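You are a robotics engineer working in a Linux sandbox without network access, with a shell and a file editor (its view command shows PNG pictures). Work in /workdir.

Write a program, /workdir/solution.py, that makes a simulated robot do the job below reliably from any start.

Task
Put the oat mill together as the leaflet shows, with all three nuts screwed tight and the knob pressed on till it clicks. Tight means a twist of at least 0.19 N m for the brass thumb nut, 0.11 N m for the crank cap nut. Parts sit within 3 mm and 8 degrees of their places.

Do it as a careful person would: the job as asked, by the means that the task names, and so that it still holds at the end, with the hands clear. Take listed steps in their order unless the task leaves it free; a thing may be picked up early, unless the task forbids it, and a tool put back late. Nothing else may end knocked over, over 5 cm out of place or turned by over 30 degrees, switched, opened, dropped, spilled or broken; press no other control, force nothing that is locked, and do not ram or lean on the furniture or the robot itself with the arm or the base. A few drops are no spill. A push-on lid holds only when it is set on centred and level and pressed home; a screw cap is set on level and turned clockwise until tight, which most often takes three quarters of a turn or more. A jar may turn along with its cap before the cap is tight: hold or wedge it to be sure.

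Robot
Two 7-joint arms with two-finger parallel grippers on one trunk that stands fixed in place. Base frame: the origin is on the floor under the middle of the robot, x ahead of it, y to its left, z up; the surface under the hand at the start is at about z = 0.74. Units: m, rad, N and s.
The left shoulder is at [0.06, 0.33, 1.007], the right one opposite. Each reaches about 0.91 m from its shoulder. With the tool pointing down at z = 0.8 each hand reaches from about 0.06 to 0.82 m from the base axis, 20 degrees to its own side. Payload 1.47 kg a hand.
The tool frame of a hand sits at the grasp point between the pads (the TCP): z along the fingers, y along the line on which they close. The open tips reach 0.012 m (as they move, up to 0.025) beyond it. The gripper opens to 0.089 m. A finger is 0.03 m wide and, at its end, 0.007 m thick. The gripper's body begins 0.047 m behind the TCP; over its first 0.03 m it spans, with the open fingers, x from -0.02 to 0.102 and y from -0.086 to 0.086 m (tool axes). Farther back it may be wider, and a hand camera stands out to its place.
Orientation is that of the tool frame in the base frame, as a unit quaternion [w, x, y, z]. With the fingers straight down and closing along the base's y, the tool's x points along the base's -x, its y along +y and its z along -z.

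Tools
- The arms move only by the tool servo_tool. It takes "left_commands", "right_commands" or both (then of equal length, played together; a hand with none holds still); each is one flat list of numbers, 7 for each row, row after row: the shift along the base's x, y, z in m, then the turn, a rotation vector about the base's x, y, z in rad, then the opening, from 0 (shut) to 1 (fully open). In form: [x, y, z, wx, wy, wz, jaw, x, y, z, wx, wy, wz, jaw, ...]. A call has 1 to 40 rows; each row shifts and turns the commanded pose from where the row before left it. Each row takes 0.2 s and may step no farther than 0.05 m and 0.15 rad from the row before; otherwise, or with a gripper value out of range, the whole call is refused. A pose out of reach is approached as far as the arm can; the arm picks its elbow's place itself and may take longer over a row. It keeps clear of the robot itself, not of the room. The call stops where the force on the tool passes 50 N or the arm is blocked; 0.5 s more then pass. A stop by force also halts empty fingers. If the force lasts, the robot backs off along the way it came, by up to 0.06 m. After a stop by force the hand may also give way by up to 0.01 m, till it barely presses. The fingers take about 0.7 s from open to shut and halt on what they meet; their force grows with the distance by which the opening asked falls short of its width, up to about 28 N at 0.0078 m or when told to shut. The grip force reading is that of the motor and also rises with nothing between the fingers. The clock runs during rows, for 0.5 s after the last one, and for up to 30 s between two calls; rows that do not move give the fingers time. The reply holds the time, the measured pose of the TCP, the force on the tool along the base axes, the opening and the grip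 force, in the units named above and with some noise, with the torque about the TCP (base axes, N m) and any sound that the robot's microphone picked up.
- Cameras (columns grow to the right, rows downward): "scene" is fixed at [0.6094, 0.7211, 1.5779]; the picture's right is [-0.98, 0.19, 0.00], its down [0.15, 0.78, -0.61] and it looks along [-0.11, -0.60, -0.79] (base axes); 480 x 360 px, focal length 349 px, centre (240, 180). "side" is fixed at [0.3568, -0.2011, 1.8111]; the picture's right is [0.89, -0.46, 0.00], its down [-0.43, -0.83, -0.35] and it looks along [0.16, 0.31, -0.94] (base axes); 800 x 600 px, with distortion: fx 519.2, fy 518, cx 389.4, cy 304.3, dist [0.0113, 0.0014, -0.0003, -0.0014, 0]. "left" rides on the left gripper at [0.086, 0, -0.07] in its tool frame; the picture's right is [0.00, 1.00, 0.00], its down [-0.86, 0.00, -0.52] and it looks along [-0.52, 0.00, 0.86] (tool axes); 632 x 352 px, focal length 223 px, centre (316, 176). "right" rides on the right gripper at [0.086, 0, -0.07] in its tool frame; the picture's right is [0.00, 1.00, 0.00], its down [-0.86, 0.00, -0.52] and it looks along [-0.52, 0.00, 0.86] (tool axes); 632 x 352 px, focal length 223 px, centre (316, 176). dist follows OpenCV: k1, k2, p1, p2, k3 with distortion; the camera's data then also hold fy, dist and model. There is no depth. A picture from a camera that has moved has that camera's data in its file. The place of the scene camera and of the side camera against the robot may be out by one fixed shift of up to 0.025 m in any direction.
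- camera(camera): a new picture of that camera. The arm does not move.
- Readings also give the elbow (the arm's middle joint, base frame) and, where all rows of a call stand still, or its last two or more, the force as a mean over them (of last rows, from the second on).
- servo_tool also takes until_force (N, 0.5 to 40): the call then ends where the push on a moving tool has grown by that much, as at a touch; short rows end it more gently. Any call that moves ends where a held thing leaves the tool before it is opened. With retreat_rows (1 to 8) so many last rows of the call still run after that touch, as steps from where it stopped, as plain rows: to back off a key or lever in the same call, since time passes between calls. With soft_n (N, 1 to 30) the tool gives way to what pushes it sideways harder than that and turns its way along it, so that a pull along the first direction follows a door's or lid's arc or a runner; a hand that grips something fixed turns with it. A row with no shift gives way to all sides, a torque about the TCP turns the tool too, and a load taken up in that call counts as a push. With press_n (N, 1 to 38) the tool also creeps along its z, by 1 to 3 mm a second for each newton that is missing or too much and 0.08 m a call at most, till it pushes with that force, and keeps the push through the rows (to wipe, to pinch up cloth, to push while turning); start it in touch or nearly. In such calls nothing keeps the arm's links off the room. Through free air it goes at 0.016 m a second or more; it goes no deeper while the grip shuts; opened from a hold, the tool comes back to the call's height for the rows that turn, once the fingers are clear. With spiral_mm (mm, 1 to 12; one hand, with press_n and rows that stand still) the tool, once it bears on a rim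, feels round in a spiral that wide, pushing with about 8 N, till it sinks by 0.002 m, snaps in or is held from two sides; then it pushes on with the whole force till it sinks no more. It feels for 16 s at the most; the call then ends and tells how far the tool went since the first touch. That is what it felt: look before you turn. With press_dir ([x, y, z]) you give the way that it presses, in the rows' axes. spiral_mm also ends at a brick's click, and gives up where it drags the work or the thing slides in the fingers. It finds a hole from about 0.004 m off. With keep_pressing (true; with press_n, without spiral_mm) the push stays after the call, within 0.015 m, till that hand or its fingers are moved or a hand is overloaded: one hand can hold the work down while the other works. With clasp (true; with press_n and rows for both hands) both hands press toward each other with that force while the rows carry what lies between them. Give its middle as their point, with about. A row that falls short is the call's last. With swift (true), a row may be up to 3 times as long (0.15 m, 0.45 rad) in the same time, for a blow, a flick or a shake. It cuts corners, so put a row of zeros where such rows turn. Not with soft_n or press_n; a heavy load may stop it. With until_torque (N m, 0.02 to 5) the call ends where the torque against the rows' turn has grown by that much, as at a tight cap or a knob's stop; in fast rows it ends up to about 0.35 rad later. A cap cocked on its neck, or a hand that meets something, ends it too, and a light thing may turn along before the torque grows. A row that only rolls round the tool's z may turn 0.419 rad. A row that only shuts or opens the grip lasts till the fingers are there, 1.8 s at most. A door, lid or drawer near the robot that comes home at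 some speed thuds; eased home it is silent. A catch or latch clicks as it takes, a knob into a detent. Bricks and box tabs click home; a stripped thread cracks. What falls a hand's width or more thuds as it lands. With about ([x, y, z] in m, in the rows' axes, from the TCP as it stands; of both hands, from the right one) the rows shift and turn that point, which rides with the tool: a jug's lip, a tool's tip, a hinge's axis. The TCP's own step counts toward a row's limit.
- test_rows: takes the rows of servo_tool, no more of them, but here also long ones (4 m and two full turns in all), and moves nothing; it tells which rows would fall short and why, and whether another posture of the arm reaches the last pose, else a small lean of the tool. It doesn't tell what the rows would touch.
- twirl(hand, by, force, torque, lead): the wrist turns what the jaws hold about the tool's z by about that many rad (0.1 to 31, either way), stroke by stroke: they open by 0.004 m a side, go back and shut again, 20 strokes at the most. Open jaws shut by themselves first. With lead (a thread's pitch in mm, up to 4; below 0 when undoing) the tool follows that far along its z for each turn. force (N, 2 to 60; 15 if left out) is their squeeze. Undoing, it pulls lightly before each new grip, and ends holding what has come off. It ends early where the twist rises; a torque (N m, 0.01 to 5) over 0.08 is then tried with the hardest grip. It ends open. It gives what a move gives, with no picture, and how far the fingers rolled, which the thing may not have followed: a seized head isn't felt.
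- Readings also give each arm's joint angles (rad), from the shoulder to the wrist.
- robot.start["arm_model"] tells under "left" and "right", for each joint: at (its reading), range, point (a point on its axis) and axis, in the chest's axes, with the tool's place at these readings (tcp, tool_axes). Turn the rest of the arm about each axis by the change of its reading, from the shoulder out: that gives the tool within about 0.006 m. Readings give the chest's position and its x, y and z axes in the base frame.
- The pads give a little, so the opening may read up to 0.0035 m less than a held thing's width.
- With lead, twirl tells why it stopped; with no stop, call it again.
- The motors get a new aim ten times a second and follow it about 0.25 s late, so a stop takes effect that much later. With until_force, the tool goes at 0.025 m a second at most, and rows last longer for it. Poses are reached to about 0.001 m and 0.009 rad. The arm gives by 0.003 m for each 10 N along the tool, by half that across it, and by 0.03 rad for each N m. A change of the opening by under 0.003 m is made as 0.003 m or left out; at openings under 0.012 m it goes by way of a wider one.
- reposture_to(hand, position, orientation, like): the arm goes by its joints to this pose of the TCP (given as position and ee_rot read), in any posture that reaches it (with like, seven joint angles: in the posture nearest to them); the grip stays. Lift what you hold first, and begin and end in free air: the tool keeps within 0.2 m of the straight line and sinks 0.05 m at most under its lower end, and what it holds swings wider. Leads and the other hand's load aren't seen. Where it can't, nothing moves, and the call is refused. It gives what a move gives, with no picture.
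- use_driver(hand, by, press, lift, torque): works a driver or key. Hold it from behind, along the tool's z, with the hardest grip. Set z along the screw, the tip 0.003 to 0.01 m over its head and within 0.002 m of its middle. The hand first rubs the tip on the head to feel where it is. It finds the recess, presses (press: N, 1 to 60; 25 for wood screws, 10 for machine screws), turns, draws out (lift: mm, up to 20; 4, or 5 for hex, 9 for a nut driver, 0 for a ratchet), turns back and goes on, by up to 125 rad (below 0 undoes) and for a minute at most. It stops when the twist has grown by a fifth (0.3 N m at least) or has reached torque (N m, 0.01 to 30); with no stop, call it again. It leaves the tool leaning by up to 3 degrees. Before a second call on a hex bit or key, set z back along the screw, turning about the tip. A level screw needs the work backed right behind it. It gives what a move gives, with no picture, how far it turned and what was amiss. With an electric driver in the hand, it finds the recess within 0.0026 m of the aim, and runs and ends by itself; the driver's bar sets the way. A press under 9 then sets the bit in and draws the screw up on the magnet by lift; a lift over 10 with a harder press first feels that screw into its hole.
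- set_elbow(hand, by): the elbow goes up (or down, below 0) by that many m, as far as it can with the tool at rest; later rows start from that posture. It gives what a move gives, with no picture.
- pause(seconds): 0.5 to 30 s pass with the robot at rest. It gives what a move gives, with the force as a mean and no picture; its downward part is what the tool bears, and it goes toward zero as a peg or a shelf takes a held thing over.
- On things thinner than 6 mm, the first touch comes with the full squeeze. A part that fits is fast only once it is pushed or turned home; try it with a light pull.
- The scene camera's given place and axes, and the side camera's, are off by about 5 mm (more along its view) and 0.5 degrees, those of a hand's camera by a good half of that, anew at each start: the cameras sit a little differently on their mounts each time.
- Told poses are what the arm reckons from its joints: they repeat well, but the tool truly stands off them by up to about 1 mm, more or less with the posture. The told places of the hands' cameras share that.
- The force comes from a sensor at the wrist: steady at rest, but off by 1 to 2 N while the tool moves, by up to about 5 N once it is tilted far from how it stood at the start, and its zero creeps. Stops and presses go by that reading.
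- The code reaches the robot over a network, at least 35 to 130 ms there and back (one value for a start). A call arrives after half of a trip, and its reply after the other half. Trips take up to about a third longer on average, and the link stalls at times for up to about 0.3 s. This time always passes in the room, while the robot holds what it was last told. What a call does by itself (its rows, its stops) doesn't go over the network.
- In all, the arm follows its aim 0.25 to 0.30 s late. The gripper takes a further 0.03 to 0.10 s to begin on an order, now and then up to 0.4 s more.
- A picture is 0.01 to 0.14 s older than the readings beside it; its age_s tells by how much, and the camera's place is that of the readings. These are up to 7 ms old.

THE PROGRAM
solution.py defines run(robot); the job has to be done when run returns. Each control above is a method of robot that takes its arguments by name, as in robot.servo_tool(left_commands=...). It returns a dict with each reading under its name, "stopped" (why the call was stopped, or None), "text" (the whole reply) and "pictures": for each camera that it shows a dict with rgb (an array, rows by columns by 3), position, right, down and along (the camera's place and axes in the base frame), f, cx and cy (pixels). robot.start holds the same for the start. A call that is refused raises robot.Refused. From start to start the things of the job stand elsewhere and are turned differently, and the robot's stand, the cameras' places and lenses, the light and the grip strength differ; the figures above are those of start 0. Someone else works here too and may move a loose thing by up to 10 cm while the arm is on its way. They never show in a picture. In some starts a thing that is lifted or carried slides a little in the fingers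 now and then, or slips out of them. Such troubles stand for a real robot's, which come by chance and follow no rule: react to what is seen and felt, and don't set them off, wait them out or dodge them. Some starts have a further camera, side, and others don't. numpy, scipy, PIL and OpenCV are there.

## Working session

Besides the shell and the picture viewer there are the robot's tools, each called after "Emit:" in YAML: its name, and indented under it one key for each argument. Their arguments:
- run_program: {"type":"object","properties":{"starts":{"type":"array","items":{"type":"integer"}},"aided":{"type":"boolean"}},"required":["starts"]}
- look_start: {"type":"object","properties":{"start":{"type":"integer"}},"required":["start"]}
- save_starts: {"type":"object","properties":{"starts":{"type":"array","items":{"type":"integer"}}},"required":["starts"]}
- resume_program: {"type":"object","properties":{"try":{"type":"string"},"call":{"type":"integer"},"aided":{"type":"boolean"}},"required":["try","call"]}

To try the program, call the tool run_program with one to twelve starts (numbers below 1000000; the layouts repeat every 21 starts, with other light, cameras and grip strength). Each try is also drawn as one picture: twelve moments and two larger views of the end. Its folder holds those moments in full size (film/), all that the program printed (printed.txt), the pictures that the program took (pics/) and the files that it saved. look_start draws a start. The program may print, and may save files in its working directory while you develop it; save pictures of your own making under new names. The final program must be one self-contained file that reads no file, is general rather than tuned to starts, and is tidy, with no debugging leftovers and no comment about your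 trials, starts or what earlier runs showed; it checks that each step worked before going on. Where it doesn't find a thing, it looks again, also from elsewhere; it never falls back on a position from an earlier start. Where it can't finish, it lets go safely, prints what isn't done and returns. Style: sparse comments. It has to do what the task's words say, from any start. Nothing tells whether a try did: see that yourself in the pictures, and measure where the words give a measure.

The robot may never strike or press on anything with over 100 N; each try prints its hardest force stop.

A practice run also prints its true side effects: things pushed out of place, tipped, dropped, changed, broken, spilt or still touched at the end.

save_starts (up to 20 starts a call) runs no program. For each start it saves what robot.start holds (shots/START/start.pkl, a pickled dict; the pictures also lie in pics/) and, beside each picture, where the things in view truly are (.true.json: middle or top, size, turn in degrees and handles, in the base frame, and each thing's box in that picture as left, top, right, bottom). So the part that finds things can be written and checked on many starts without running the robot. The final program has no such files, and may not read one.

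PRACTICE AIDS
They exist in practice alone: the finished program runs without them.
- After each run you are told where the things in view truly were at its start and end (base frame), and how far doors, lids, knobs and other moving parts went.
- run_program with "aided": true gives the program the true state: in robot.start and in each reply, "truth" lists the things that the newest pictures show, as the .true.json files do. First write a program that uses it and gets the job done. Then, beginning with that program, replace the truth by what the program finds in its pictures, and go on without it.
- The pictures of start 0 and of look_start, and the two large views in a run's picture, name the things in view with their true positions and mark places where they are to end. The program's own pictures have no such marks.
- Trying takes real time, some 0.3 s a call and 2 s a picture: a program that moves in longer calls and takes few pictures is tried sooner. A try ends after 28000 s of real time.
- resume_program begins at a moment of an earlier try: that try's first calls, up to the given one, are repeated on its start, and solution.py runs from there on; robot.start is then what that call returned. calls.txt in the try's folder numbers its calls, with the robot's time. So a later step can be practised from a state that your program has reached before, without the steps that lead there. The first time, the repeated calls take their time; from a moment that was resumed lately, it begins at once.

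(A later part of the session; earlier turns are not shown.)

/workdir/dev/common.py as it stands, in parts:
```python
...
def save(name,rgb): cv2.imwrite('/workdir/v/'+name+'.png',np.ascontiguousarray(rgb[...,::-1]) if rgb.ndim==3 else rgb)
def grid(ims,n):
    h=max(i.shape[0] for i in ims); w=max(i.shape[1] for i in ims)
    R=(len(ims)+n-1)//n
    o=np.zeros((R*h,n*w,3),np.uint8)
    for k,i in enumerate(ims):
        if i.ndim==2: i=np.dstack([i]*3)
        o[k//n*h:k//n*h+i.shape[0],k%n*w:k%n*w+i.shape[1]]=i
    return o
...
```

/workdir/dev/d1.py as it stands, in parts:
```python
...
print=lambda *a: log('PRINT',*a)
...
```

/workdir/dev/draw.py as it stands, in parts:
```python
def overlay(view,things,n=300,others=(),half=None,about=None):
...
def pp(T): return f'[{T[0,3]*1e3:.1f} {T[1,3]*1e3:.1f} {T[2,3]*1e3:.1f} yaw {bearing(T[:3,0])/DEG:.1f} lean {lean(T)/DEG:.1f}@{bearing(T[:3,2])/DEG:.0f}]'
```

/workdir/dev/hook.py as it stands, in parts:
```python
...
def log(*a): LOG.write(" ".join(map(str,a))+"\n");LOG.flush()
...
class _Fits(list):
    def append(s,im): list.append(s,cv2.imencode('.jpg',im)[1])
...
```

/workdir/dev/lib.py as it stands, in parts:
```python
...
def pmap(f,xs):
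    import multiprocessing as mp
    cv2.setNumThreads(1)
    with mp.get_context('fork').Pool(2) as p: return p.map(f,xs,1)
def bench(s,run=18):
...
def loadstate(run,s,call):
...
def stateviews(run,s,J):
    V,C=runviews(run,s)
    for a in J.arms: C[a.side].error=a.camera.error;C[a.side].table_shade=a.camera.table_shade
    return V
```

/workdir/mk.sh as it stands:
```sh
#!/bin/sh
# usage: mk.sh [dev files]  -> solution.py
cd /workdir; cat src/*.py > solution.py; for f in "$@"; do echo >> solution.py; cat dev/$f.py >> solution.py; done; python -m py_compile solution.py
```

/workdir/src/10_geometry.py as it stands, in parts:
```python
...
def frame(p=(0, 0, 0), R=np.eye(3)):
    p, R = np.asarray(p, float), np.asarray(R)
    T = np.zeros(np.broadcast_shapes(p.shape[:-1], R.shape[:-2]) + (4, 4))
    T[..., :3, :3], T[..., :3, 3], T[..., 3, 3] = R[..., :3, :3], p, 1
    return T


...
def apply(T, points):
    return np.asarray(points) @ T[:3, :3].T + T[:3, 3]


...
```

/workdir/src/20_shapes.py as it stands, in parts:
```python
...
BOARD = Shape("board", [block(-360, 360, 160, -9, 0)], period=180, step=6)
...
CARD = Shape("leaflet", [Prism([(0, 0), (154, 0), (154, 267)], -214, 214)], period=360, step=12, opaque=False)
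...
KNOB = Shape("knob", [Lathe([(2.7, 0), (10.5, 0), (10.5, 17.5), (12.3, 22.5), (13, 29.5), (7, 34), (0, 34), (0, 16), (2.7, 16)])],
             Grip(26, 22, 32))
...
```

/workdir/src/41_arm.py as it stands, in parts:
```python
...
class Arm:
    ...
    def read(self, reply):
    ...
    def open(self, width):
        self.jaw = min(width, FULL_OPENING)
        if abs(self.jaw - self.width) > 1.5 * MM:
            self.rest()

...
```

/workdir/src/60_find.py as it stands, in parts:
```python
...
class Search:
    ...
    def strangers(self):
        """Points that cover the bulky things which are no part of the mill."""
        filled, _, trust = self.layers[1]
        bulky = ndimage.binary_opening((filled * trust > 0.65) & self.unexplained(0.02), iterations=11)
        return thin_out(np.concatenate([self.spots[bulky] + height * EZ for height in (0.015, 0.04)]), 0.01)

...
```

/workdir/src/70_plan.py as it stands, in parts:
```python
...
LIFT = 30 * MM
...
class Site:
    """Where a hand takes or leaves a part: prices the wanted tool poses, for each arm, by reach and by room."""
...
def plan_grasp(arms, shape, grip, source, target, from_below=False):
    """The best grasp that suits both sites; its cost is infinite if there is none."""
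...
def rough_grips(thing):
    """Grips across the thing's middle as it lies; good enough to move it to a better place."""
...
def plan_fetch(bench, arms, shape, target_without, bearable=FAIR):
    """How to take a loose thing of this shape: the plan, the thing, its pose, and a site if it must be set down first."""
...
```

```bash
cd /workdir; ./mk.sh </dev/null; cmp solution.py /tmp/clean_39.py && echo clean; n=$(grep -n "STEP 16" runs/039_start144/log.txt </dev/null | head -1 | cut -d: -f1); sed -n "$n,\$p" runs/039_start144/log.txt | grep -E "STEP|PLAN|FOUND|SEARCH|PRINT" | cut -c1-220 | head -24; head -60 runs/039_start144/log.txt | grep -E "FOUND|SEARCH"; cat src/50_bench.py
```

```text
clean
STEP 16 knob call 742
PLAN knob [773.3 -0.8 763.0 yaw -53.0 lean 85.8@-56] cost inf None None  cpu 141
FOUND knob 0.88 [773.4 -1.0 762.9 yaw -71.3 lean 86.3@-56]
SEARCH v204:210 [ 0.78 -0.01  0.74] ['knob']
PRINT Trying again: the knob cannot be taken as it lies.
STEP 16 knob call 780
PLAN knob [773.4 -1.0 762.9 yaw -71.3 lean 86.3@-56] cost inf None None  cpu 167
FOUND knob 0.91 [773.2 -1.1 763.2 yaw -70.3 lean 86.7@-56]
SEARCH v216:222 [ 0.78 -0.02  0.74] ['knob']
PRINT Trying again: the knob cannot be taken as it lies.
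STEP 16 knob call 817
PLAN knob [773.2 -1.1 763.2 yaw -70.3 lean 86.7@-56] cost inf None None  cpu 189
FOUND knob 0.91 [773.5 -0.9 762.3 yaw -53.1 lean 86.2@-56]
SEARCH v228:234 [ 0.78 -0.02  0.74] ['knob']
PRINT Trying again: the knob cannot be taken as it lies.
STEP 16 knob call 854
PLAN knob [773.5 -0.9 762.3 yaw -53.1 lean 86.2@-56] cost inf None None  cpu 209
FOUND knob 0.92 [773.6 -0.7 762.7 yaw -86.1 lean 85.4@-56]
SEARCH v240:246 [ 0.78 -0.01  0.74] ['knob']
PRINT Trying again: the knob cannot be taken as it lies.
STEP 16 knob call 891
PLAN knob [773.6 -0.7 762.7 yaw -86.1 lean 85.4@-56] cost inf None None  cpu 228
FOUND knob 0.89 [773.5 -0.9 762.2 yaw -78.1 lean 85.7@-56]
SEARCH v252:258 [ 0.78 -0.01  0.74] ['knob']
SEARCH v0:26 None  knob 1.01[781 -15 762] knob 1.00[782 -15 762] knob 0.99[782 -15 762]


# The bench and what stands on it

TABLE_HEIGHT = 0.74
MIDDLE_OF_REACH = (0.55, 0)


def lattice(low, high, cell):
    """Level points in rows along x and columns along y."""
    x, y = np.mgrid[low[0]:high[0]:cell, low[1]:high[1]:cell]
    return np.dstack([x, y, 0 * x])


def is_red(rgb):
    r, g, b = np.moveaxis(np.float32(rgb), -1, 0)
    return np.float32((r > 1.45 * g + 5) & (g < 1.25 * b + 5))


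def spot_base(pictures):
    """Roughly where the red base stands, or None."""
    points = lattice((0.25, -0.6), (0.95, 0.6), 0.004) + (TABLE_HEIGHT + 0.03) * EZ
    red = sum(is_red(sample(np.uint8(picture["rgb"]), pixels(picture, told_pose(picture), points))) for picture in pictures)
    red = cv2.GaussianBlur(red, (0, 0), 10)
    return points.reshape(-1, 3)[red.argmax()] if red.max() > 0.4 else None


def vote(views, maps, points):
    """Mean at the points of one map for each picture."""
    total = sum(sample(np.float32(np.dstack([values * view.free, view.free])), view.pixels(points)) for view, values in zip(views, maps))
    return total[..., 0] / (total[..., 1] + 0.1)


def largest(mask):
    labels, count = ndimage.label(ndimage.binary_opening(mask, iterations=2))
    if not count:
        raise Trouble("the bench is not in the pictures")
    return labels == np.bincount(labels.ravel())[1:].argmax() + 1


def find_base(views, near, height):
    points = lattice(near - 0.25, near + 0.25, 0.002) + (height + 19 * MM) * EZ
    red = points[largest(vote(views, (is_red(view.rgb) for view in views), points) > 0.5)]
    along = np.linalg.eigh(np.cov(red.T))[1][:, 2]
    pose = frame(np.r_[red.mean(0)[:2], height], spin(bearing(-along * np.sign(along[1]))))
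    return Thing(BASE, refine(BASE, pose, views, leeway((10, 10, 2), (0.01, 0.01, 5))))


def find_board(views, base):
    spots = apply(base.pose, lattice((-0.12, -0.12), (0.12, 0.12), 0.004).reshape(-1, 3))
    _, pose = max(scan(BOARD, spin(np.arange(-6, 7) * DEG) @ base.pose, spots + BOARD.centre, views[::2]), key=lambda entry: entry[0])
    pose = refine(BOARD, pose, views, leeway((5, 5, 0.1), (0.01, 0.01, 1)))
    ways = [[Thing(shape, T @ frame((x * MM, y * MM, 0))) for shape, x, y in FIXTURES] for T in (pose, pose @ spin(np.pi))]
    return Thing(BOARD, pose), max(ways, key=lambda things: sum(agreement(thing.shape, thing.pose, views) for thing in things))


def find_leaflet(points, table):
    """The leaflet on its stand, from the feature points that lie over the table."""
    slope = np.arctan2(*CARD.box[1, :2])
    ways = heading(np.arange(0, 360, 0.5) * DEG)
    feet = ways @ points.T - (points[:, 2] - table) * np.tan(slope)
    counts = np.array([np.histogram(row, 1000, (-2, 2))[0] for row in feet])
    best, foot = np.unravel_index(ndimage.uniform_filter1d(counts, 2, axis=1).argmax(), counts.shape)
    on_card = abs(feet[best] - (foot * 0.004 - 2)) < 0.004
    if on_card.sum() < 150:
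        return []
    back, across = ways[best], np.cross(ways[best], EZ)
    middle = np.median(feet[best, on_card]) * back + np.percentile(points[on_card] @ across, [0.5, 99.5]).mean() * across
    return [Thing(CARD, frame(middle + table * EZ, np.c_[back, EZ, across]))]


class Bench:
    def __init__(self, views, cloud, near):
        counts, levels = np.histogram(cloud[:, 2], 80, (TABLE_HEIGHT - 0.04, TABLE_HEIGHT + 0.04))
        peaks = levels[np.argsort(-counts * (counts == ndimage.maximum_filter1d(counts, 7)))[:3]]
        self.base = max((find_base(views, near, height) for height in peaks), key=lambda base: agreement(BASE, base.pose, views))
        self.board, self.fixtures = find_board(views, self.base)
        self.table = self.board.pose[2, 3] + BOARD.box[0, 2]
        self.threads = [Thing(shape, self.base.pose) for shape in THREADS.values()]
        self.loose, self.fitted, self.tried_grasps = [], [], []

        local = lattice((-1, -0.5), (1, 0.6), 0.005) + BOARD.box[0, 2] * EZ
        points = apply(self.board.pose, local)
        self.extent = BOARD.box[:, :2] * 1.25
        green = vote(views, (norm(self.tints(view)[..., ::2]) < 0.06 for view in views), points) > 0.5
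        floor = vote(views, (self.tints(view) @ [1, -0.1, -1] for view in views), points)
        top = local[largest(green | self.on_board(points, 0.01))]
        self.extent = np.array([top.min(0), top.max(0)])[:, :2]
        self.leaflet = find_leaflet(cloud[self.on_table(cloud) & (cloud[:, 2] > self.table + 0.03)], self.table)
        self.scenery = np.concatenate([apply(self.board.pose, BOARD.creases), *self.walls(local[..., 0], floor)])
        self.strangers = np.zeros((0, 3))

    def walls(self, across, floor):
        """A side of the table counts as walled unless the wooden floor shows beyond it."""
        for edge in self.extent[:, 0]:
            beyond = floor[(abs(across - 1.15 * edge) < 0.05) & (floor != 0)]
            if 4 * (beyond > 0.06).sum() <= len(beyond):
                wall = np.roll(lattice((-0.6, 0), (0.5, 0.6), 0.02), 1, -1).reshape(-1, 3)
                yield apply(self.board.pose, wall + edge * EX)

    def tints(self, view):
        """Redness, brightness and blueness of each pixel, as logarithms and against the table round the board."""
        points = apply(self.board.pose, lattice(BOARD.box[0] - 0.1, BOARD.box[1] + 0.1, 0.005))
        at = view.pixels(points[self.on_table(points) & ~self.on_board(points, 0.015)])
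        shades = np.log(np.float32(view.smooth) / 100 + 8)
        shades[..., ::2] -= shades[..., 1:2]
        table = sample(shades, at)[sample(view.free, at) > 0]
        if len(table) > 500:
            view.camera.table_shade = np.median(table, axis=0)
        return shades - view.camera.table_shade

    def on_table(self, points, rim=0.0):
        local = (points - self.board.pose[:3, 3]) @ self.board.pose[:3, :2]
        return ((local > self.extent[0] - rim) & (local < self.extent[1] + rim)).all(-1)

    def on_board(self, points, rim=0.0):
        local = abs((points - self.board.pose[:3, 3]) @ self.board.pose[:3, :2])
        return (local[..., 0] < BOARD.box[1, 0] + rim) & (local[..., 1] < BOARD.box[1, 1] + rim)

    def ground(self, points, rim=0.0):
        return self.table - BOARD.box[0, 2] * self.on_board(points, rim)

    def levelled(self, shape, T):
        """The pose set square on the ground, if it is nearly so and nothing can be propping the shape up."""
        if shape in REVERSIBLE and lean(T) > np.pi / 2:
            T = reversed_pose(shape, T)
        if shape is AXLE and lean(T) > 1:
            return T @ spin(bearing(T[2]) + np.pi / 2)
        flat = turned(T, swing(T[:3, 2], EZ), apply(T, shape.centre))
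        foot = apply(flat, shape.creases[shape.creases[:, 2] < MM])
        level = np.median(self.ground(foot))
        if lean(T) > min(12 * DEG, 3 * MM / shape.box[1, 0]) or abs(flat[2, 3] - level) > 6 * MM or shape in (CRANK, AXLE):
            return T
        return shifted(flat, (level - flat[2, 3]) * EZ)

    def soundness(self, shape, T):
        """One, or less where the pose would sink the shape into the ground."""
        points = apply(T, shape.hull)
        return np.clip(1.5 - (self.ground(points, -3 * MM) - points[:, 2]).max() / (5 * MM), 0.3, 1)

    def is_taken(self, thing):
        """Whether a known part fills much of the same room."""
        for other in self.loose + self.fitted:
            local = apply(inv(other.pose) @ thing.pose, thing.shape.bulk)
            if ((local > other.shape.box[0] - MM) & (local < other.shape.box[1] + MM)).all(1).mean() > 0.35:
                return True
        return False

    def free_spots(self, shape, count):
        """Level places with room for the shape, near the mill and the robot; a slat has to lie as the board does."""
        radius, ends = (0.04, (-0.05, 0, 0.05)) if shape in SLATS else (shape.radius, (0,))
        spots = apply(self.board.pose, lattice(*self.extent, 0.01).reshape(-1, 3))
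        spots[:, 2] = self.ground(spots)
        feet = spots + np.outer(ends, self.board.pose[:3, 0])[:, None]
        level = self.on_board(feet, -radius).all(0) | (self.on_table(feet, -radius - 0.04) & ~self.on_board(feet, radius + 0.02)).all(0)
        points = self.obstacles()
        room = cKDTree(points[points[:, 2] > self.table + 0.011, :2]).query(feet[..., :2])[0].min(0) - radius
        remote = (norm((abs(spots) - [0.06, 0.33, 0])[:, :2]) - 0.62).clip(0)
        merits = np.minimum(room, 0.05) - 0.12 * norm(spots - apply(self.base.pose, -0.12 * EY)) - 3 * remote - (room < 0.008) - 9 * ~level
        for _ in range(count):
            spot = spots[merits.argmax()]
            merits[norm(spots - spot) < 0.12] -= 0.5
            yield spot

    def things(self, without=None):
        return [thing for thing in (self.base, *self.fixtures, *self.leaflet, *self.fitted, *self.loose) if thing is not without]

    def around(self, thing, distance=0.06):
        return [other for other in self.things(thing) if norm(other.skin - thing.centre).min() < distance + thing.shape.radius]

    def obstacles(self, without=None):
        return np.concatenate([self.scenery, self.strangers] + [thing.skin for thing in self.things(without)])

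    def pare_strangers(self, thing):
        """Takes the generous cover of unknown things back a little from a part that lies next to them."""
        distance = norm((self.strangers - thing.centre)[:, :2])
        self.strangers = self.strangers[distance > distance.min(initial=0.05) + 0.025]

    def gaps(self, Ts, boxes, points, enough):
        """Clearance of the boxes at each pose; the ground is known well and needs half as much."""
        corners = apply_all(Ts, box_corners(boxes))
        gaps = np.minimum(2 * (corners[..., 2] - self.ground(corners, MM)).min(1), enough)
        above = gaps > 0
        gaps[above] = np.minimum(gaps[above], box_gaps(Ts[above], boxes, points, enough))
        return gaps
```

View /workdir/runs/039_start144/film.png

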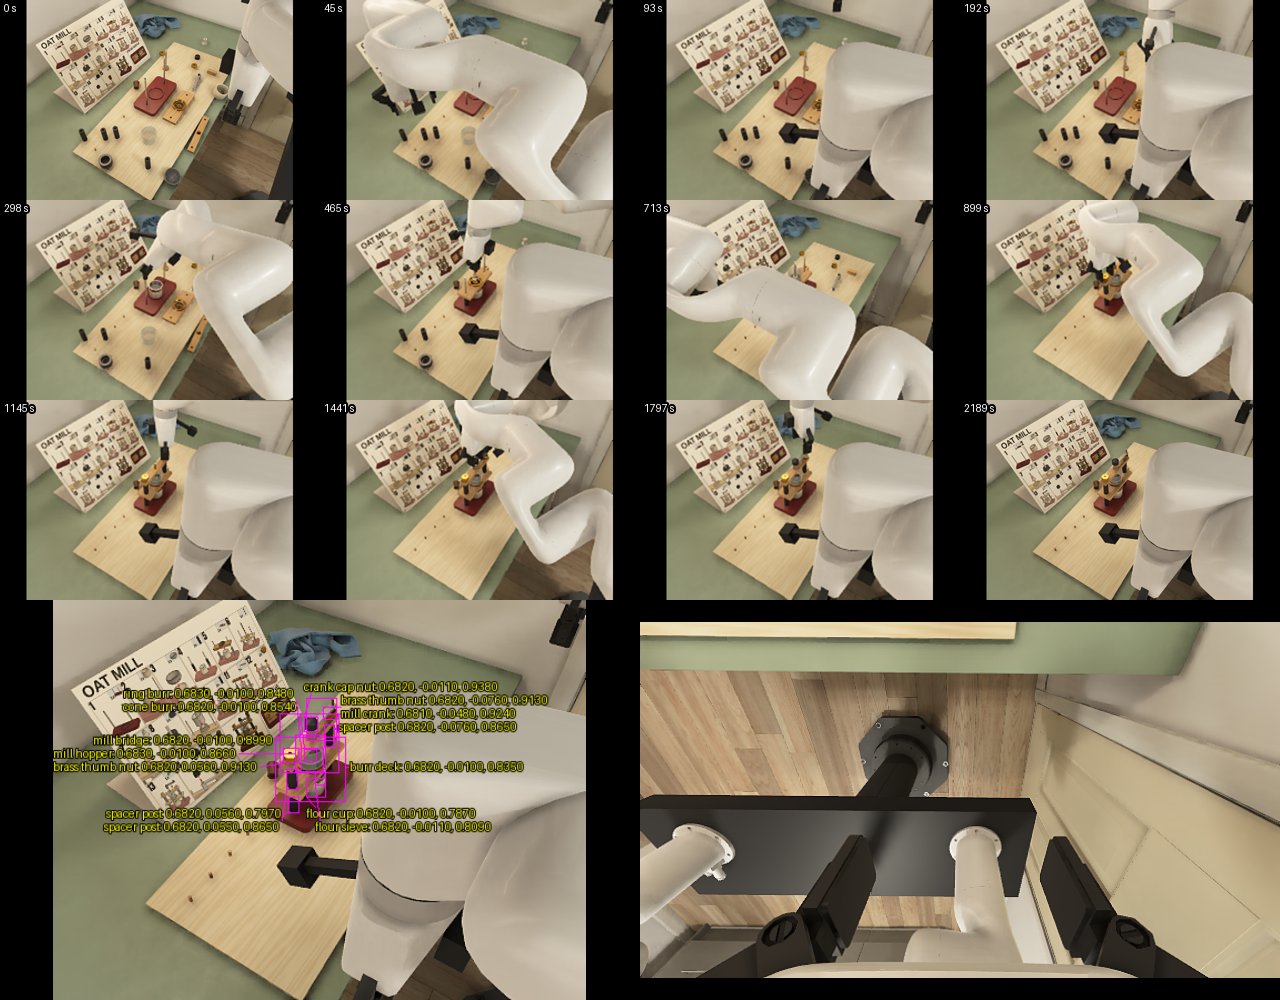

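```bash
cd /workdir/dev; cat > q13.py <<'E'
from lib import *
import re
calls=[(int(a),int(b)) for a,b in re.findall(r'STEP (\d+) .* call (\d+)',open('/workdir/runs/039_start144/log.txt').read())]
print(calls)
def go(c):
    J=loadstate(39,144,c);t0=time.time()
    p,th,pose,site=plan_fetch(J.bench,J.arms,KNOB,lambda th:Site(J.bench,frame(apply(J.bench.base.pose,[.074,0,.179])),.028,th))
    out=[f'{c} done {J.done} {pp(pose)} cost {p.cost:.1f} {p.arm and p.arm.side} {site and pp(site.pose)} {time.time()-t0:.0f}s']
    S=Site(J.bench,th.pose,LIFT,th)
    out.append(str([round(plan_grasp(J.arms,KNOB,g,S,S).cost,1) for g in [KNOB.grip,*rough_grips(th)]]))
    return '\n'.join(out)
d=dict(calls[::-1])
print(*pmap(go,[d[k] for k in (0,4,5,9,12,14,15,16)]),sep='\n')
J=loadstate(39,144,d[16]);print([pp(c.pose) for c in J.bench.leaflet],CARD.box,J.bench.strangers.shape, pp(J.bench.board.pose),BOARD.box)
V=stateviews(39,144,J);k=J.bench.loose[0]
save('a',grid([overlay(v,[(KNOB,k.pose)],320,half=.12) for v in V[204:210]],3))
E
timeout 500 python q13.py; cat ../src/20_shapes.py | sed -n '/^class Grip/,$p' | head -150
```

```text
[(0, 111), (1, 145), (2, 179), (3, 212), (4, 250), (5, 285), (6, 344), (7, 375), (8, 410), (9, 443), (10, 472), (11, 500), (12, 534), (13, 575), (13, 600), (14, 644), (15, 678), (16, 742), (16, 780), (16, 817), (16, 854), (16, 891), (16, 928), (16, 965), (16, 1002), (16, 1039)]
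111 done 0 [773.3 -0.8 763.0 yaw -53.0 lean 85.8@-56] cost 7.1 right None 0s
[np.float64(6.7), np.float64(1.6), np.float64(6.6), np.float64(1.7), np.float64(1.5), np.float64(3.6), np.float64(7.5), np.float64(4.2), np.float64(1.6)]
250 done 4 [773.3 -0.8 763.0 yaw -53.0 lean 85.8@-56] cost 6.2 right None 0s
[np.float64(5.7), np.float64(1.3), inf, np.float64(2.5), np.float64(1.3), inf, np.float64(7.7), inf, np.float64(1.3)]
285 done 5 [773.3 -0.8 763.0 yaw -53.0 lean 85.8@-56] cost 5.6 right [579.3 -8.4 760.5 yaw -173.0 lean 85.8@-176] 2s
[np.float64(8.2), np.float64(4.9), inf, inf, np.float64(3.5), inf, inf, inf, np.float64(6.2)]
443 done 9 [773.3 -0.8 763.0 yaw -53.0 lean 85.8@-56] cost inf None None 4s
[inf, inf, inf, inf, inf, inf, inf, inf, inf]
534 done 12 [773.3 -0.8 763.0 yaw -53.0 lean 85.8@-56] cost inf None None 4s
[inf, inf, inf, inf, inf, inf, inf, inf, inf]
644 done 14 [773.3 -0.8 763.0 yaw -53.0 lean 85.8@-56] cost inf None None 4s
[inf, inf, inf, inf, inf, inf, inf, inf, inf]
678 done 15 [773.3 -0.8 763.0 yaw -53.0 lean 85.8@-56] cost inf None None 4s
[inf, inf, inf, inf, inf, inf, inf, inf, inf]
742 done 16 [773.3 -0.8 763.0 yaw -53.0 lean 85.8@-56] cost inf None None 4s
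[inf, inf, inf, inf, inf, inf, inf, inf, inf]
['[853.0 -1.2 740.8 yaw -5.5 lean 90.0@-96]'] [[ 0.      0.     -0.214 ]
 [ 0.154   0.2641  0.214 ]] (608, 3) [637.4 -9.4 749.8 yaw -89.8 lean 0.0@-105] [[-0.36  -0.16  -0.009]
 [ 0.36   0.16   0.   ]]
class Grip:
    """Where the pads may bear on a part: all round it, or on flats that face the given bearings."""

    def __init__(self, width, low, high, flats=(), offsets=(0,), at=np.eye(4)):
        self.width, self.low, self.high, self.flat, self.offsets = width * MM, low, high, bool(flats), offsets
        self.frame = at
        self.yaws = (np.array(flats or range(0, 360, 10)) - 90) * DEG


ROD_X, PIN_X = 66, 75
SIDES = (90, 270)
ROD_HOLES = [tube(0, 3.6, 0, 12, x=x, cut=True) for x in (-ROD_X, ROD_X)]
RODS = [Lathe([(0, 19), (3, 19), (2.8, 168), (0, 168)], x=x) for x in (-ROD_X, ROD_X)]

BOARD = Shape("board", [block(-360, 360, 160, -9, 0)], period=180, step=6)
PEG = Shape("peg", [tube(0, 2.5, 0, 16)])
HOLDER = Shape("axle holder", [tube(3.3, 14, 0, 12)])
REST = Shape("crank rest", [block(-7, 7, 20, 0, 20)], period=180, step=2)
FIXTURES = [(HOLDER, 165, 95), (REST, 242, -95)] + [(PEG, -150 - 55 * k, 95) for k in range(4)]
CARD = Shape("leaflet", [Prism([(0, 0), (154, 0), (154, 267)], -214, 214)], period=360, step=12, opaque=False)

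BASE = Shape("base", [rounded(-95, 95, 50, 12, 0, 19), tube(28.5, 32, 19, 22), *RODS], period=180, step=3)
THREADS = {x: Shape(f"thread at {x}", [tube(0, 2.8, 155, 168, x=rod) for rod in (-ROD_X, ROD_X) if x in (rod, 0)], period=180, step=0.6)
           for x in (-ROD_X, 0, ROD_X)}
CUP = Shape("flour cup", [Lathe([(0, 0), (27, 0), (27, 37), (24.5, 37), (24.5, 2), (0, 2)])],
            Grip(54, 8, 37), step=2)
SIEVE = Shape("flour sieve", [Lathe([(0, 0), (23, 0), (23, 6), (27, 6), (27, 18), (24.4, 18), (20.4, 7), (20.4, 1), (0, 1)])],
              Grip(54, 6, 18), step=2)
POST = Shape("spacer post", [tube(3.6, 9, 0, 56)], Grip(18, 10, 56))
DECK = Shape("burr deck", [tube(23, 27, 12, 20), block(-28, 28, 4.2, 12, 20, cut=True), block(-82, 82, 28, 0, 12),
                           tube(0, 17.5, 0, 12, cut=True), block(-1.5, 1.5, 18, 8, 12), tube(0, 7, 0, 12),
                           tube(0, 3.3, 0, 12, cut=True), *ROD_HOLES],
             Grip(56, 0, 12, SIDES, (0, -14, 14, -28, 28)), 180, 2)
AXLE = Shape("axle", [tube(0, 3, 0, 12), tube(0, 7, 12, 15), hexagon(8, 15, 101.5), tube(0, 2.6, 101.5, 113)],
             Grip(8, 60, 101, range(0, 360, 60)), 60, 1.5)
CONE = Shape("cone burr", [Lathe([(0, 0), (14, 0), (14, 3), (9.3, 16), (8.8, 17), (8.8, 28), (0, 28)]),
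                           hexagon(8.6, 0, 28, cut=True)], Grip(17.6, 17, 28), 60, 1)
RING = Shape("ring burr", [block(-27, 27, 3, 0, 6), tube(0, 21.8, 0, 21.8),
                           Lathe([(0, 0), (15.8, 0), (14.7, 21.8), (0, 21.8)], cut=True)],
             Grip(43.2, 6, 21, [11.25 + 22.5 * k for k in range(16)]), 180)
HOPPER = Shape("hopper", [tube(22.6, 26.4, 0, 15.6), Lathe([(22.6, 16.2), (26.4, 16.2), (28.5, 42), (25.8, 42)])],
               Grip(57, 28, 42), step=2, opaque=False)
BRIDGE = Shape("bridge", [block(-82, 82, 12, 0, 12), tube(0, 8.5, 0, 12), tube(0, 5.2, 0, 12, cut=True), *ROD_HOLES],
               Grip(24, 0, 12, SIDES, (0, -14, 14, -28, 28, -42, 42)), 180, 2)
NUT = Shape("thumb nut", [Lathe([(3, 0), (6, 0), (6, 5.5), (12.7, 6.2), (12.9, 11), (12.6, 16), (3, 16)])],
            Grip(26, 6, 15.5))
CRANK = Shape("crank", [tube(0, 9, 0, 24), rounded(3, 81, 6, 5.9, 20, 24), tube(0, 2.5, 24, 40, x=PIN_X),
                        hexagon(8.6, 0, 24, cut=True)], Grip(18, 0, 24, SIDES), 360)
CAP = Shape("cap nut", [Lathe([(3, 0), (12, 0), (12, 12.6), (8.5, 16), (4.5, 17.5), (0, 18), (0, 12), (3, 12)])],
            Grip(24, 0, 12))
KNOB = Shape("knob", [Lathe([(2.7, 0), (10.5, 0), (10.5, 17.5), (12.3, 22.5), (13, 29.5), (7, 34), (0, 34), (0, 16), (2.7, 16)])],
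             Grip(26, 22, 32))
PIN_GRIP = Grip(5, 25, 40, at=frame(PIN_X * MM * EX))
KNOB_GRIP = Grip(26, 46, 56, at=PIN_GRIP.frame)
REVERSIBLE = (POST, BRIDGE)
SLATS = (DECK, BRIDGE)


def reversed_pose(shape, T):
    return turned(T, np.pi * T[:3, 0], apply(T, shape.centre))Traceback (most recent call last):
  File "/workdir/dev/q13.py", line 15, in <module>
    V=stateviews(39,144,J);k=J.bench.loose[0]
  File "/workdir/dev/lib.py", line 59, in stateviews
    V,C=runviews(run,s)
        ~~~~~~~~^^^^^^^
  File "/workdir/dev/lib.py", line 16, in runviews
    f=open(rundir(run,s)+'/views.pkl','rb');V=[]
FileNotFoundError: [Errno 2] No such file or directory: '/workdir/runs/039_start144/views.pkl'
```

```bash
cd /workdir; show(){ f=runs/039_start$1/log.txt; n=$(grep -n "$2" $f </dev/null | head -1 | cut -d: -f1); s=$(head -$n $f | grep -n "^STEP" | tail -1 | cut -d: -f1); e=$(tail -n +$n $f | grep -n "^STEP" | sed -n 2p | cut -d: -f1); sed -n "$s,$((n+${3:-8}))p" $f | grep -v -E "repos|servo [0-9]+ \[.*\]  -> .*w88" | cut -c1-${4:-210}; }; echo 144; show 144 "missed the thumb" 14; echo; echo 149; show 149 "missed the thumb" 14
```

```text
144
STEP 13 thumb nut call 575
PLAN thumb nut [628.1 -249.1 749.8 yaw 128.0 lean 0.0@-9] cost 1.6 right pitch 0 w 26+16  cpu 93
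  #576 998s r servo 3 [0. 0. 0.]  -> [ 360.4 -289.7 1087.4] F [0.6 0.6 0.2] w42.5  
  here thumb nut pick [152] 1.38 1.0 
  here cap nut pick [152] 1.07 1.3 
  fit81 pick thumb nut v[152] [628.7 -250.1 749.8 yaw 128.0 lean 0.0@-81] moved [ 0.6 -1.   0. ] [0. 0. 0.] ag 0.72
  #580 1005s r servo 1 [  0.6  -1.  -20. ]  -> [ 629.4 -250.2  817.9] F [0.1 0.8 0.2] w42.5  
  #581 1008s r servo 11 [ -0.   0. -40.] {'until_force': 6} -> [ 628.9 -250.   777.1] F [0.3 0.6 0.2] w42.5 M [-0.11  0.05  0.01]  
  fit82 pick thumb nut v[152, 153] [628.7 -250.1 749.8 yaw 128.0 lean 0.0@-100] moved [-0.  0. -0.] [ 0. -0. -0.] ag -0.03
  #583 1010s r servo 3 [0. 0. 0.]  -> [ 628.9 -250.1  777.1] F [0.4 0.6 0.2] w0.0  
  #584 1011s r servo 3 [0. 0. 0.]  -> [ 628.9 -250.1  777.1] F [0.4 0.6 0.2] w42.0  
  #585 1013s r servo 6 [ 0. -0. 40.]  -> [ 629.  -249.5  817.9] F [0.6 1.  0.3] w42.0  
  here crank take_stock [154, 155, 156, 157, 158, 159] 1.23 0.7 
  here cap nut take_stock [154, 155, 156, 157, 158, 159] 1.11 0.7 
FOUND thumb nut 1.44 [678.8 -245.1 750.5 yaw 25.8 lean 2.0@40]
SEARCH v154:160 [ 0.63 -0.25  0.74] ['thumb nut']
PRINT Trying again: the fingers missed the thumb nut.
STEP 13 thumb nut call 600
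PLAN thumb nut [679.0 -245.0 749.8 yaw 25.8 lean 0.0@72] cost 1.6 right pitch 0 w 26+16  cpu 96
  #601 1036s r servo 3 [0. 0. 0.]  -> [ 591.5 -234.9  860.5] F [0.2 0.4 0.2] w42.5  
  here cap nut pick [160] 1.02 0.4 
  here thumb nut pick [160] 1.39 0.3 
  fit83 pick thumb nut v[160] [679.2 -244.8 749.8 yaw 25.8 lean 0.0@85] moved [ 0.2  0.2 -0. ] [-0.  0. -0.] ag 0.72
  #604 1043s r servo 1 [  0.2   0.2 -20. ]  -> [ 679.1 -244.9  816.2] F [0.1 0.5 0.2] w42.5  
  #605 1046s r servo 11 [ -0.  -0. -40.] {'until_force': 6} -> [ 679.4 -244.4  776.8] F [0.3 0.6 0.3] w42.5 M [-0.1   0.04  0.02]  
  fit84 pick thumb nut v[160, 161] [678.9 -244.6 749.8 yaw 25.8 lean 0.0@34] moved [-0.3  0.2  0. ] [-0.  0. -0.] ag 0.59
  #607 1048s r servo 3 [0. 0. 0.]  -> [ 679.5 -244.5  776.8] F [0.2 0.6 0.3] w25.5  
  fit85 fit_load thumb nut v[162] [-0.6 0.0 26.9 yaw -90.1 lean 179.9@-0] moved [-0.4  0.  -0.1] [-0.  0. -0.] ag 0.56
  #609 1050s r servo 7 [ 0.  0. 30.]  -> [ 680.  -244.6  807.1] F [ 0.2  0.4 -0.1] w25.5  
  load [-0.6 0.0 26.9 yaw -90.1 lean 179.9@-0] v163 ag 0.70/0.73

149
STEP 12 thumb nut call 543
PLAN thumb nut [457.3 -222.5 748.8 yaw -180.0 lean 0.0@-89] cost 1.6 right pitch 0 w 26+16  cpu 232
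  #544 856s r servo 3 [0. 0. 0.]  -> [631.8 -61.6 951. ] F [-0.2  0.1 -0.3] w42.5  
  #545 858s r servo 1 [0.  0.  9.9]  -> [631.8 -61.8 960.1] F [-0.3  0.  -0.4] w42.5  
  #547 862s r servo 4 [  0.   0. -75.]  -> [ 456.7 -222.3  836.3] F [-0.2 -0.2 -0.1] w42.5  
  here thumb nut pick [154] 1.45 0.4 
  here knob pick [154] 1.23 0.4 
  fit73 pick thumb nut v[154] [456.9 -222.5 748.8 yaw -180.0 lean 0.0@127] moved [-0.4 -0.  -0. ] [-0. -0. -0.] ag 0.75
  #549 863s r servo 1 [ -0.4  -0.  -20. ]  -> [ 456.9 -222.3  815.9] F [-0.1  0.  -0.1] w42.5  
  #550 866s r servo 11 [  0.  -0. -40.] {'until_force': 6} -> [ 457.3 -222.5  776.5] F [-0.2  0.   0. ] w42.5 M [-0.01 -0.02  0.  ]  
  fit74 pick thumb nut v[154, 155] [456.9 -222.5 748.8 yaw -180.0 lean 0.0@112] moved [-0. -0. -0.] [-0. -0. -0.] ag 0.07
  #552 868s r servo 3 [0. 0. 0.]  -> [ 457.2 -222.6  776.4] F [-0.2  0.  -0.1] w0.0  
  #553 869s r servo 3 [0. 0. 0.]  -> [ 457.2 -222.6  776.4] F [-0.2  0.  -0.1] w42.1  
  #554 871s r servo 6 [-0.  0. 40.]  -> [ 456.6 -222.3  815.5] F [-0.1 -0.2  0. ] w42.1  
  here thumb nut take_stock [157] 0.88 0.5 
  here cap nut take_stock [156, 159, 160, 161] 1.03 0.8 
  here knob take_stock [156, 157, 158, 160] 1.23 0.2 
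  here crank take_stock [156, 159, 160] 0.91 0.5 
FOUND thumb nut 1.34 [498.4 -268.0 749.4 yaw 77.1 lean 0.7@-14]
SEARCH v156:162 [ 0.46 -0.22  0.74] ['thumb nut']
PRINT Trying again: the fingers missed the thumb nut.
STEP 12 thumb nut call 567
PLAN thumb nut [498.5 -268.0 748.8 yaw 77.1 lean 0.0@-11] cost 1.6 right pitch 0 w 26+16  cpu 235
  #568 895s r servo 3 [0. 0. 0.]  -> [ 418.2 -212.2  859.7] F [-0.3 -0.  -0.1] w42.5  
  here thumb nut pick [162] 1.30 0.5 
  fit75 pick thumb nut v[162] [498.3 -268.5 748.8 yaw 77.1 lean 0.0@-37] moved [-0.2 -0.5 -0. ] [0. 0. 0.] ag 0.68
  #571 899s r servo 1 [ -0.2  -0.5 -20. ]  -> [ 498.6 -268.9  816. ] F [0.  0.1 0.1] w42.5  
  #572 902s r servo 12 [ -0.   0. -40.] {'until_force': 6} -> [ 498.1 -268.1  776.9] F [-0.1  0.1  0. ] w42.5 M [-0.01  0.    0.01]  
  fit76 pick thumb nut v[162, 163] [498.5 -269.0 748.8 yaw 77.1 lean 0.0@-36] moved [ 0.1 -0.4  0. ] [ 0.  0. -0.] ag 0.64
  #574 904s r servo 3 [0. 0. 0.]  -> [ 498.  -268.1  777.1] F [-0.3  0.   0. ] w25.2  
  fit77 fit_load thumb nut v[164] [-1.1 -0.1 28.3 yaw 30.0 lean 179.9@0] moved [-0.1 -0.1 -0. ] [0. 0. 0.] ag 0.62
  #576 906s r servo 7 [ 0.  0. 30.]  -> [ 498.6 -268.2  806.5] F [-0.2 -0.1 -0.6] w25.2  
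  load [-1.1 -0.1 28.3 yaw 30.1 lean 179.9@-1] v165 ag 0.67/0.75
  #578 909s r servo 7 [  0.   0. 175.]  -> [ 498.  -268.6  981.5] F [ 0.2 -0.3 -0.8] w25.2  
```

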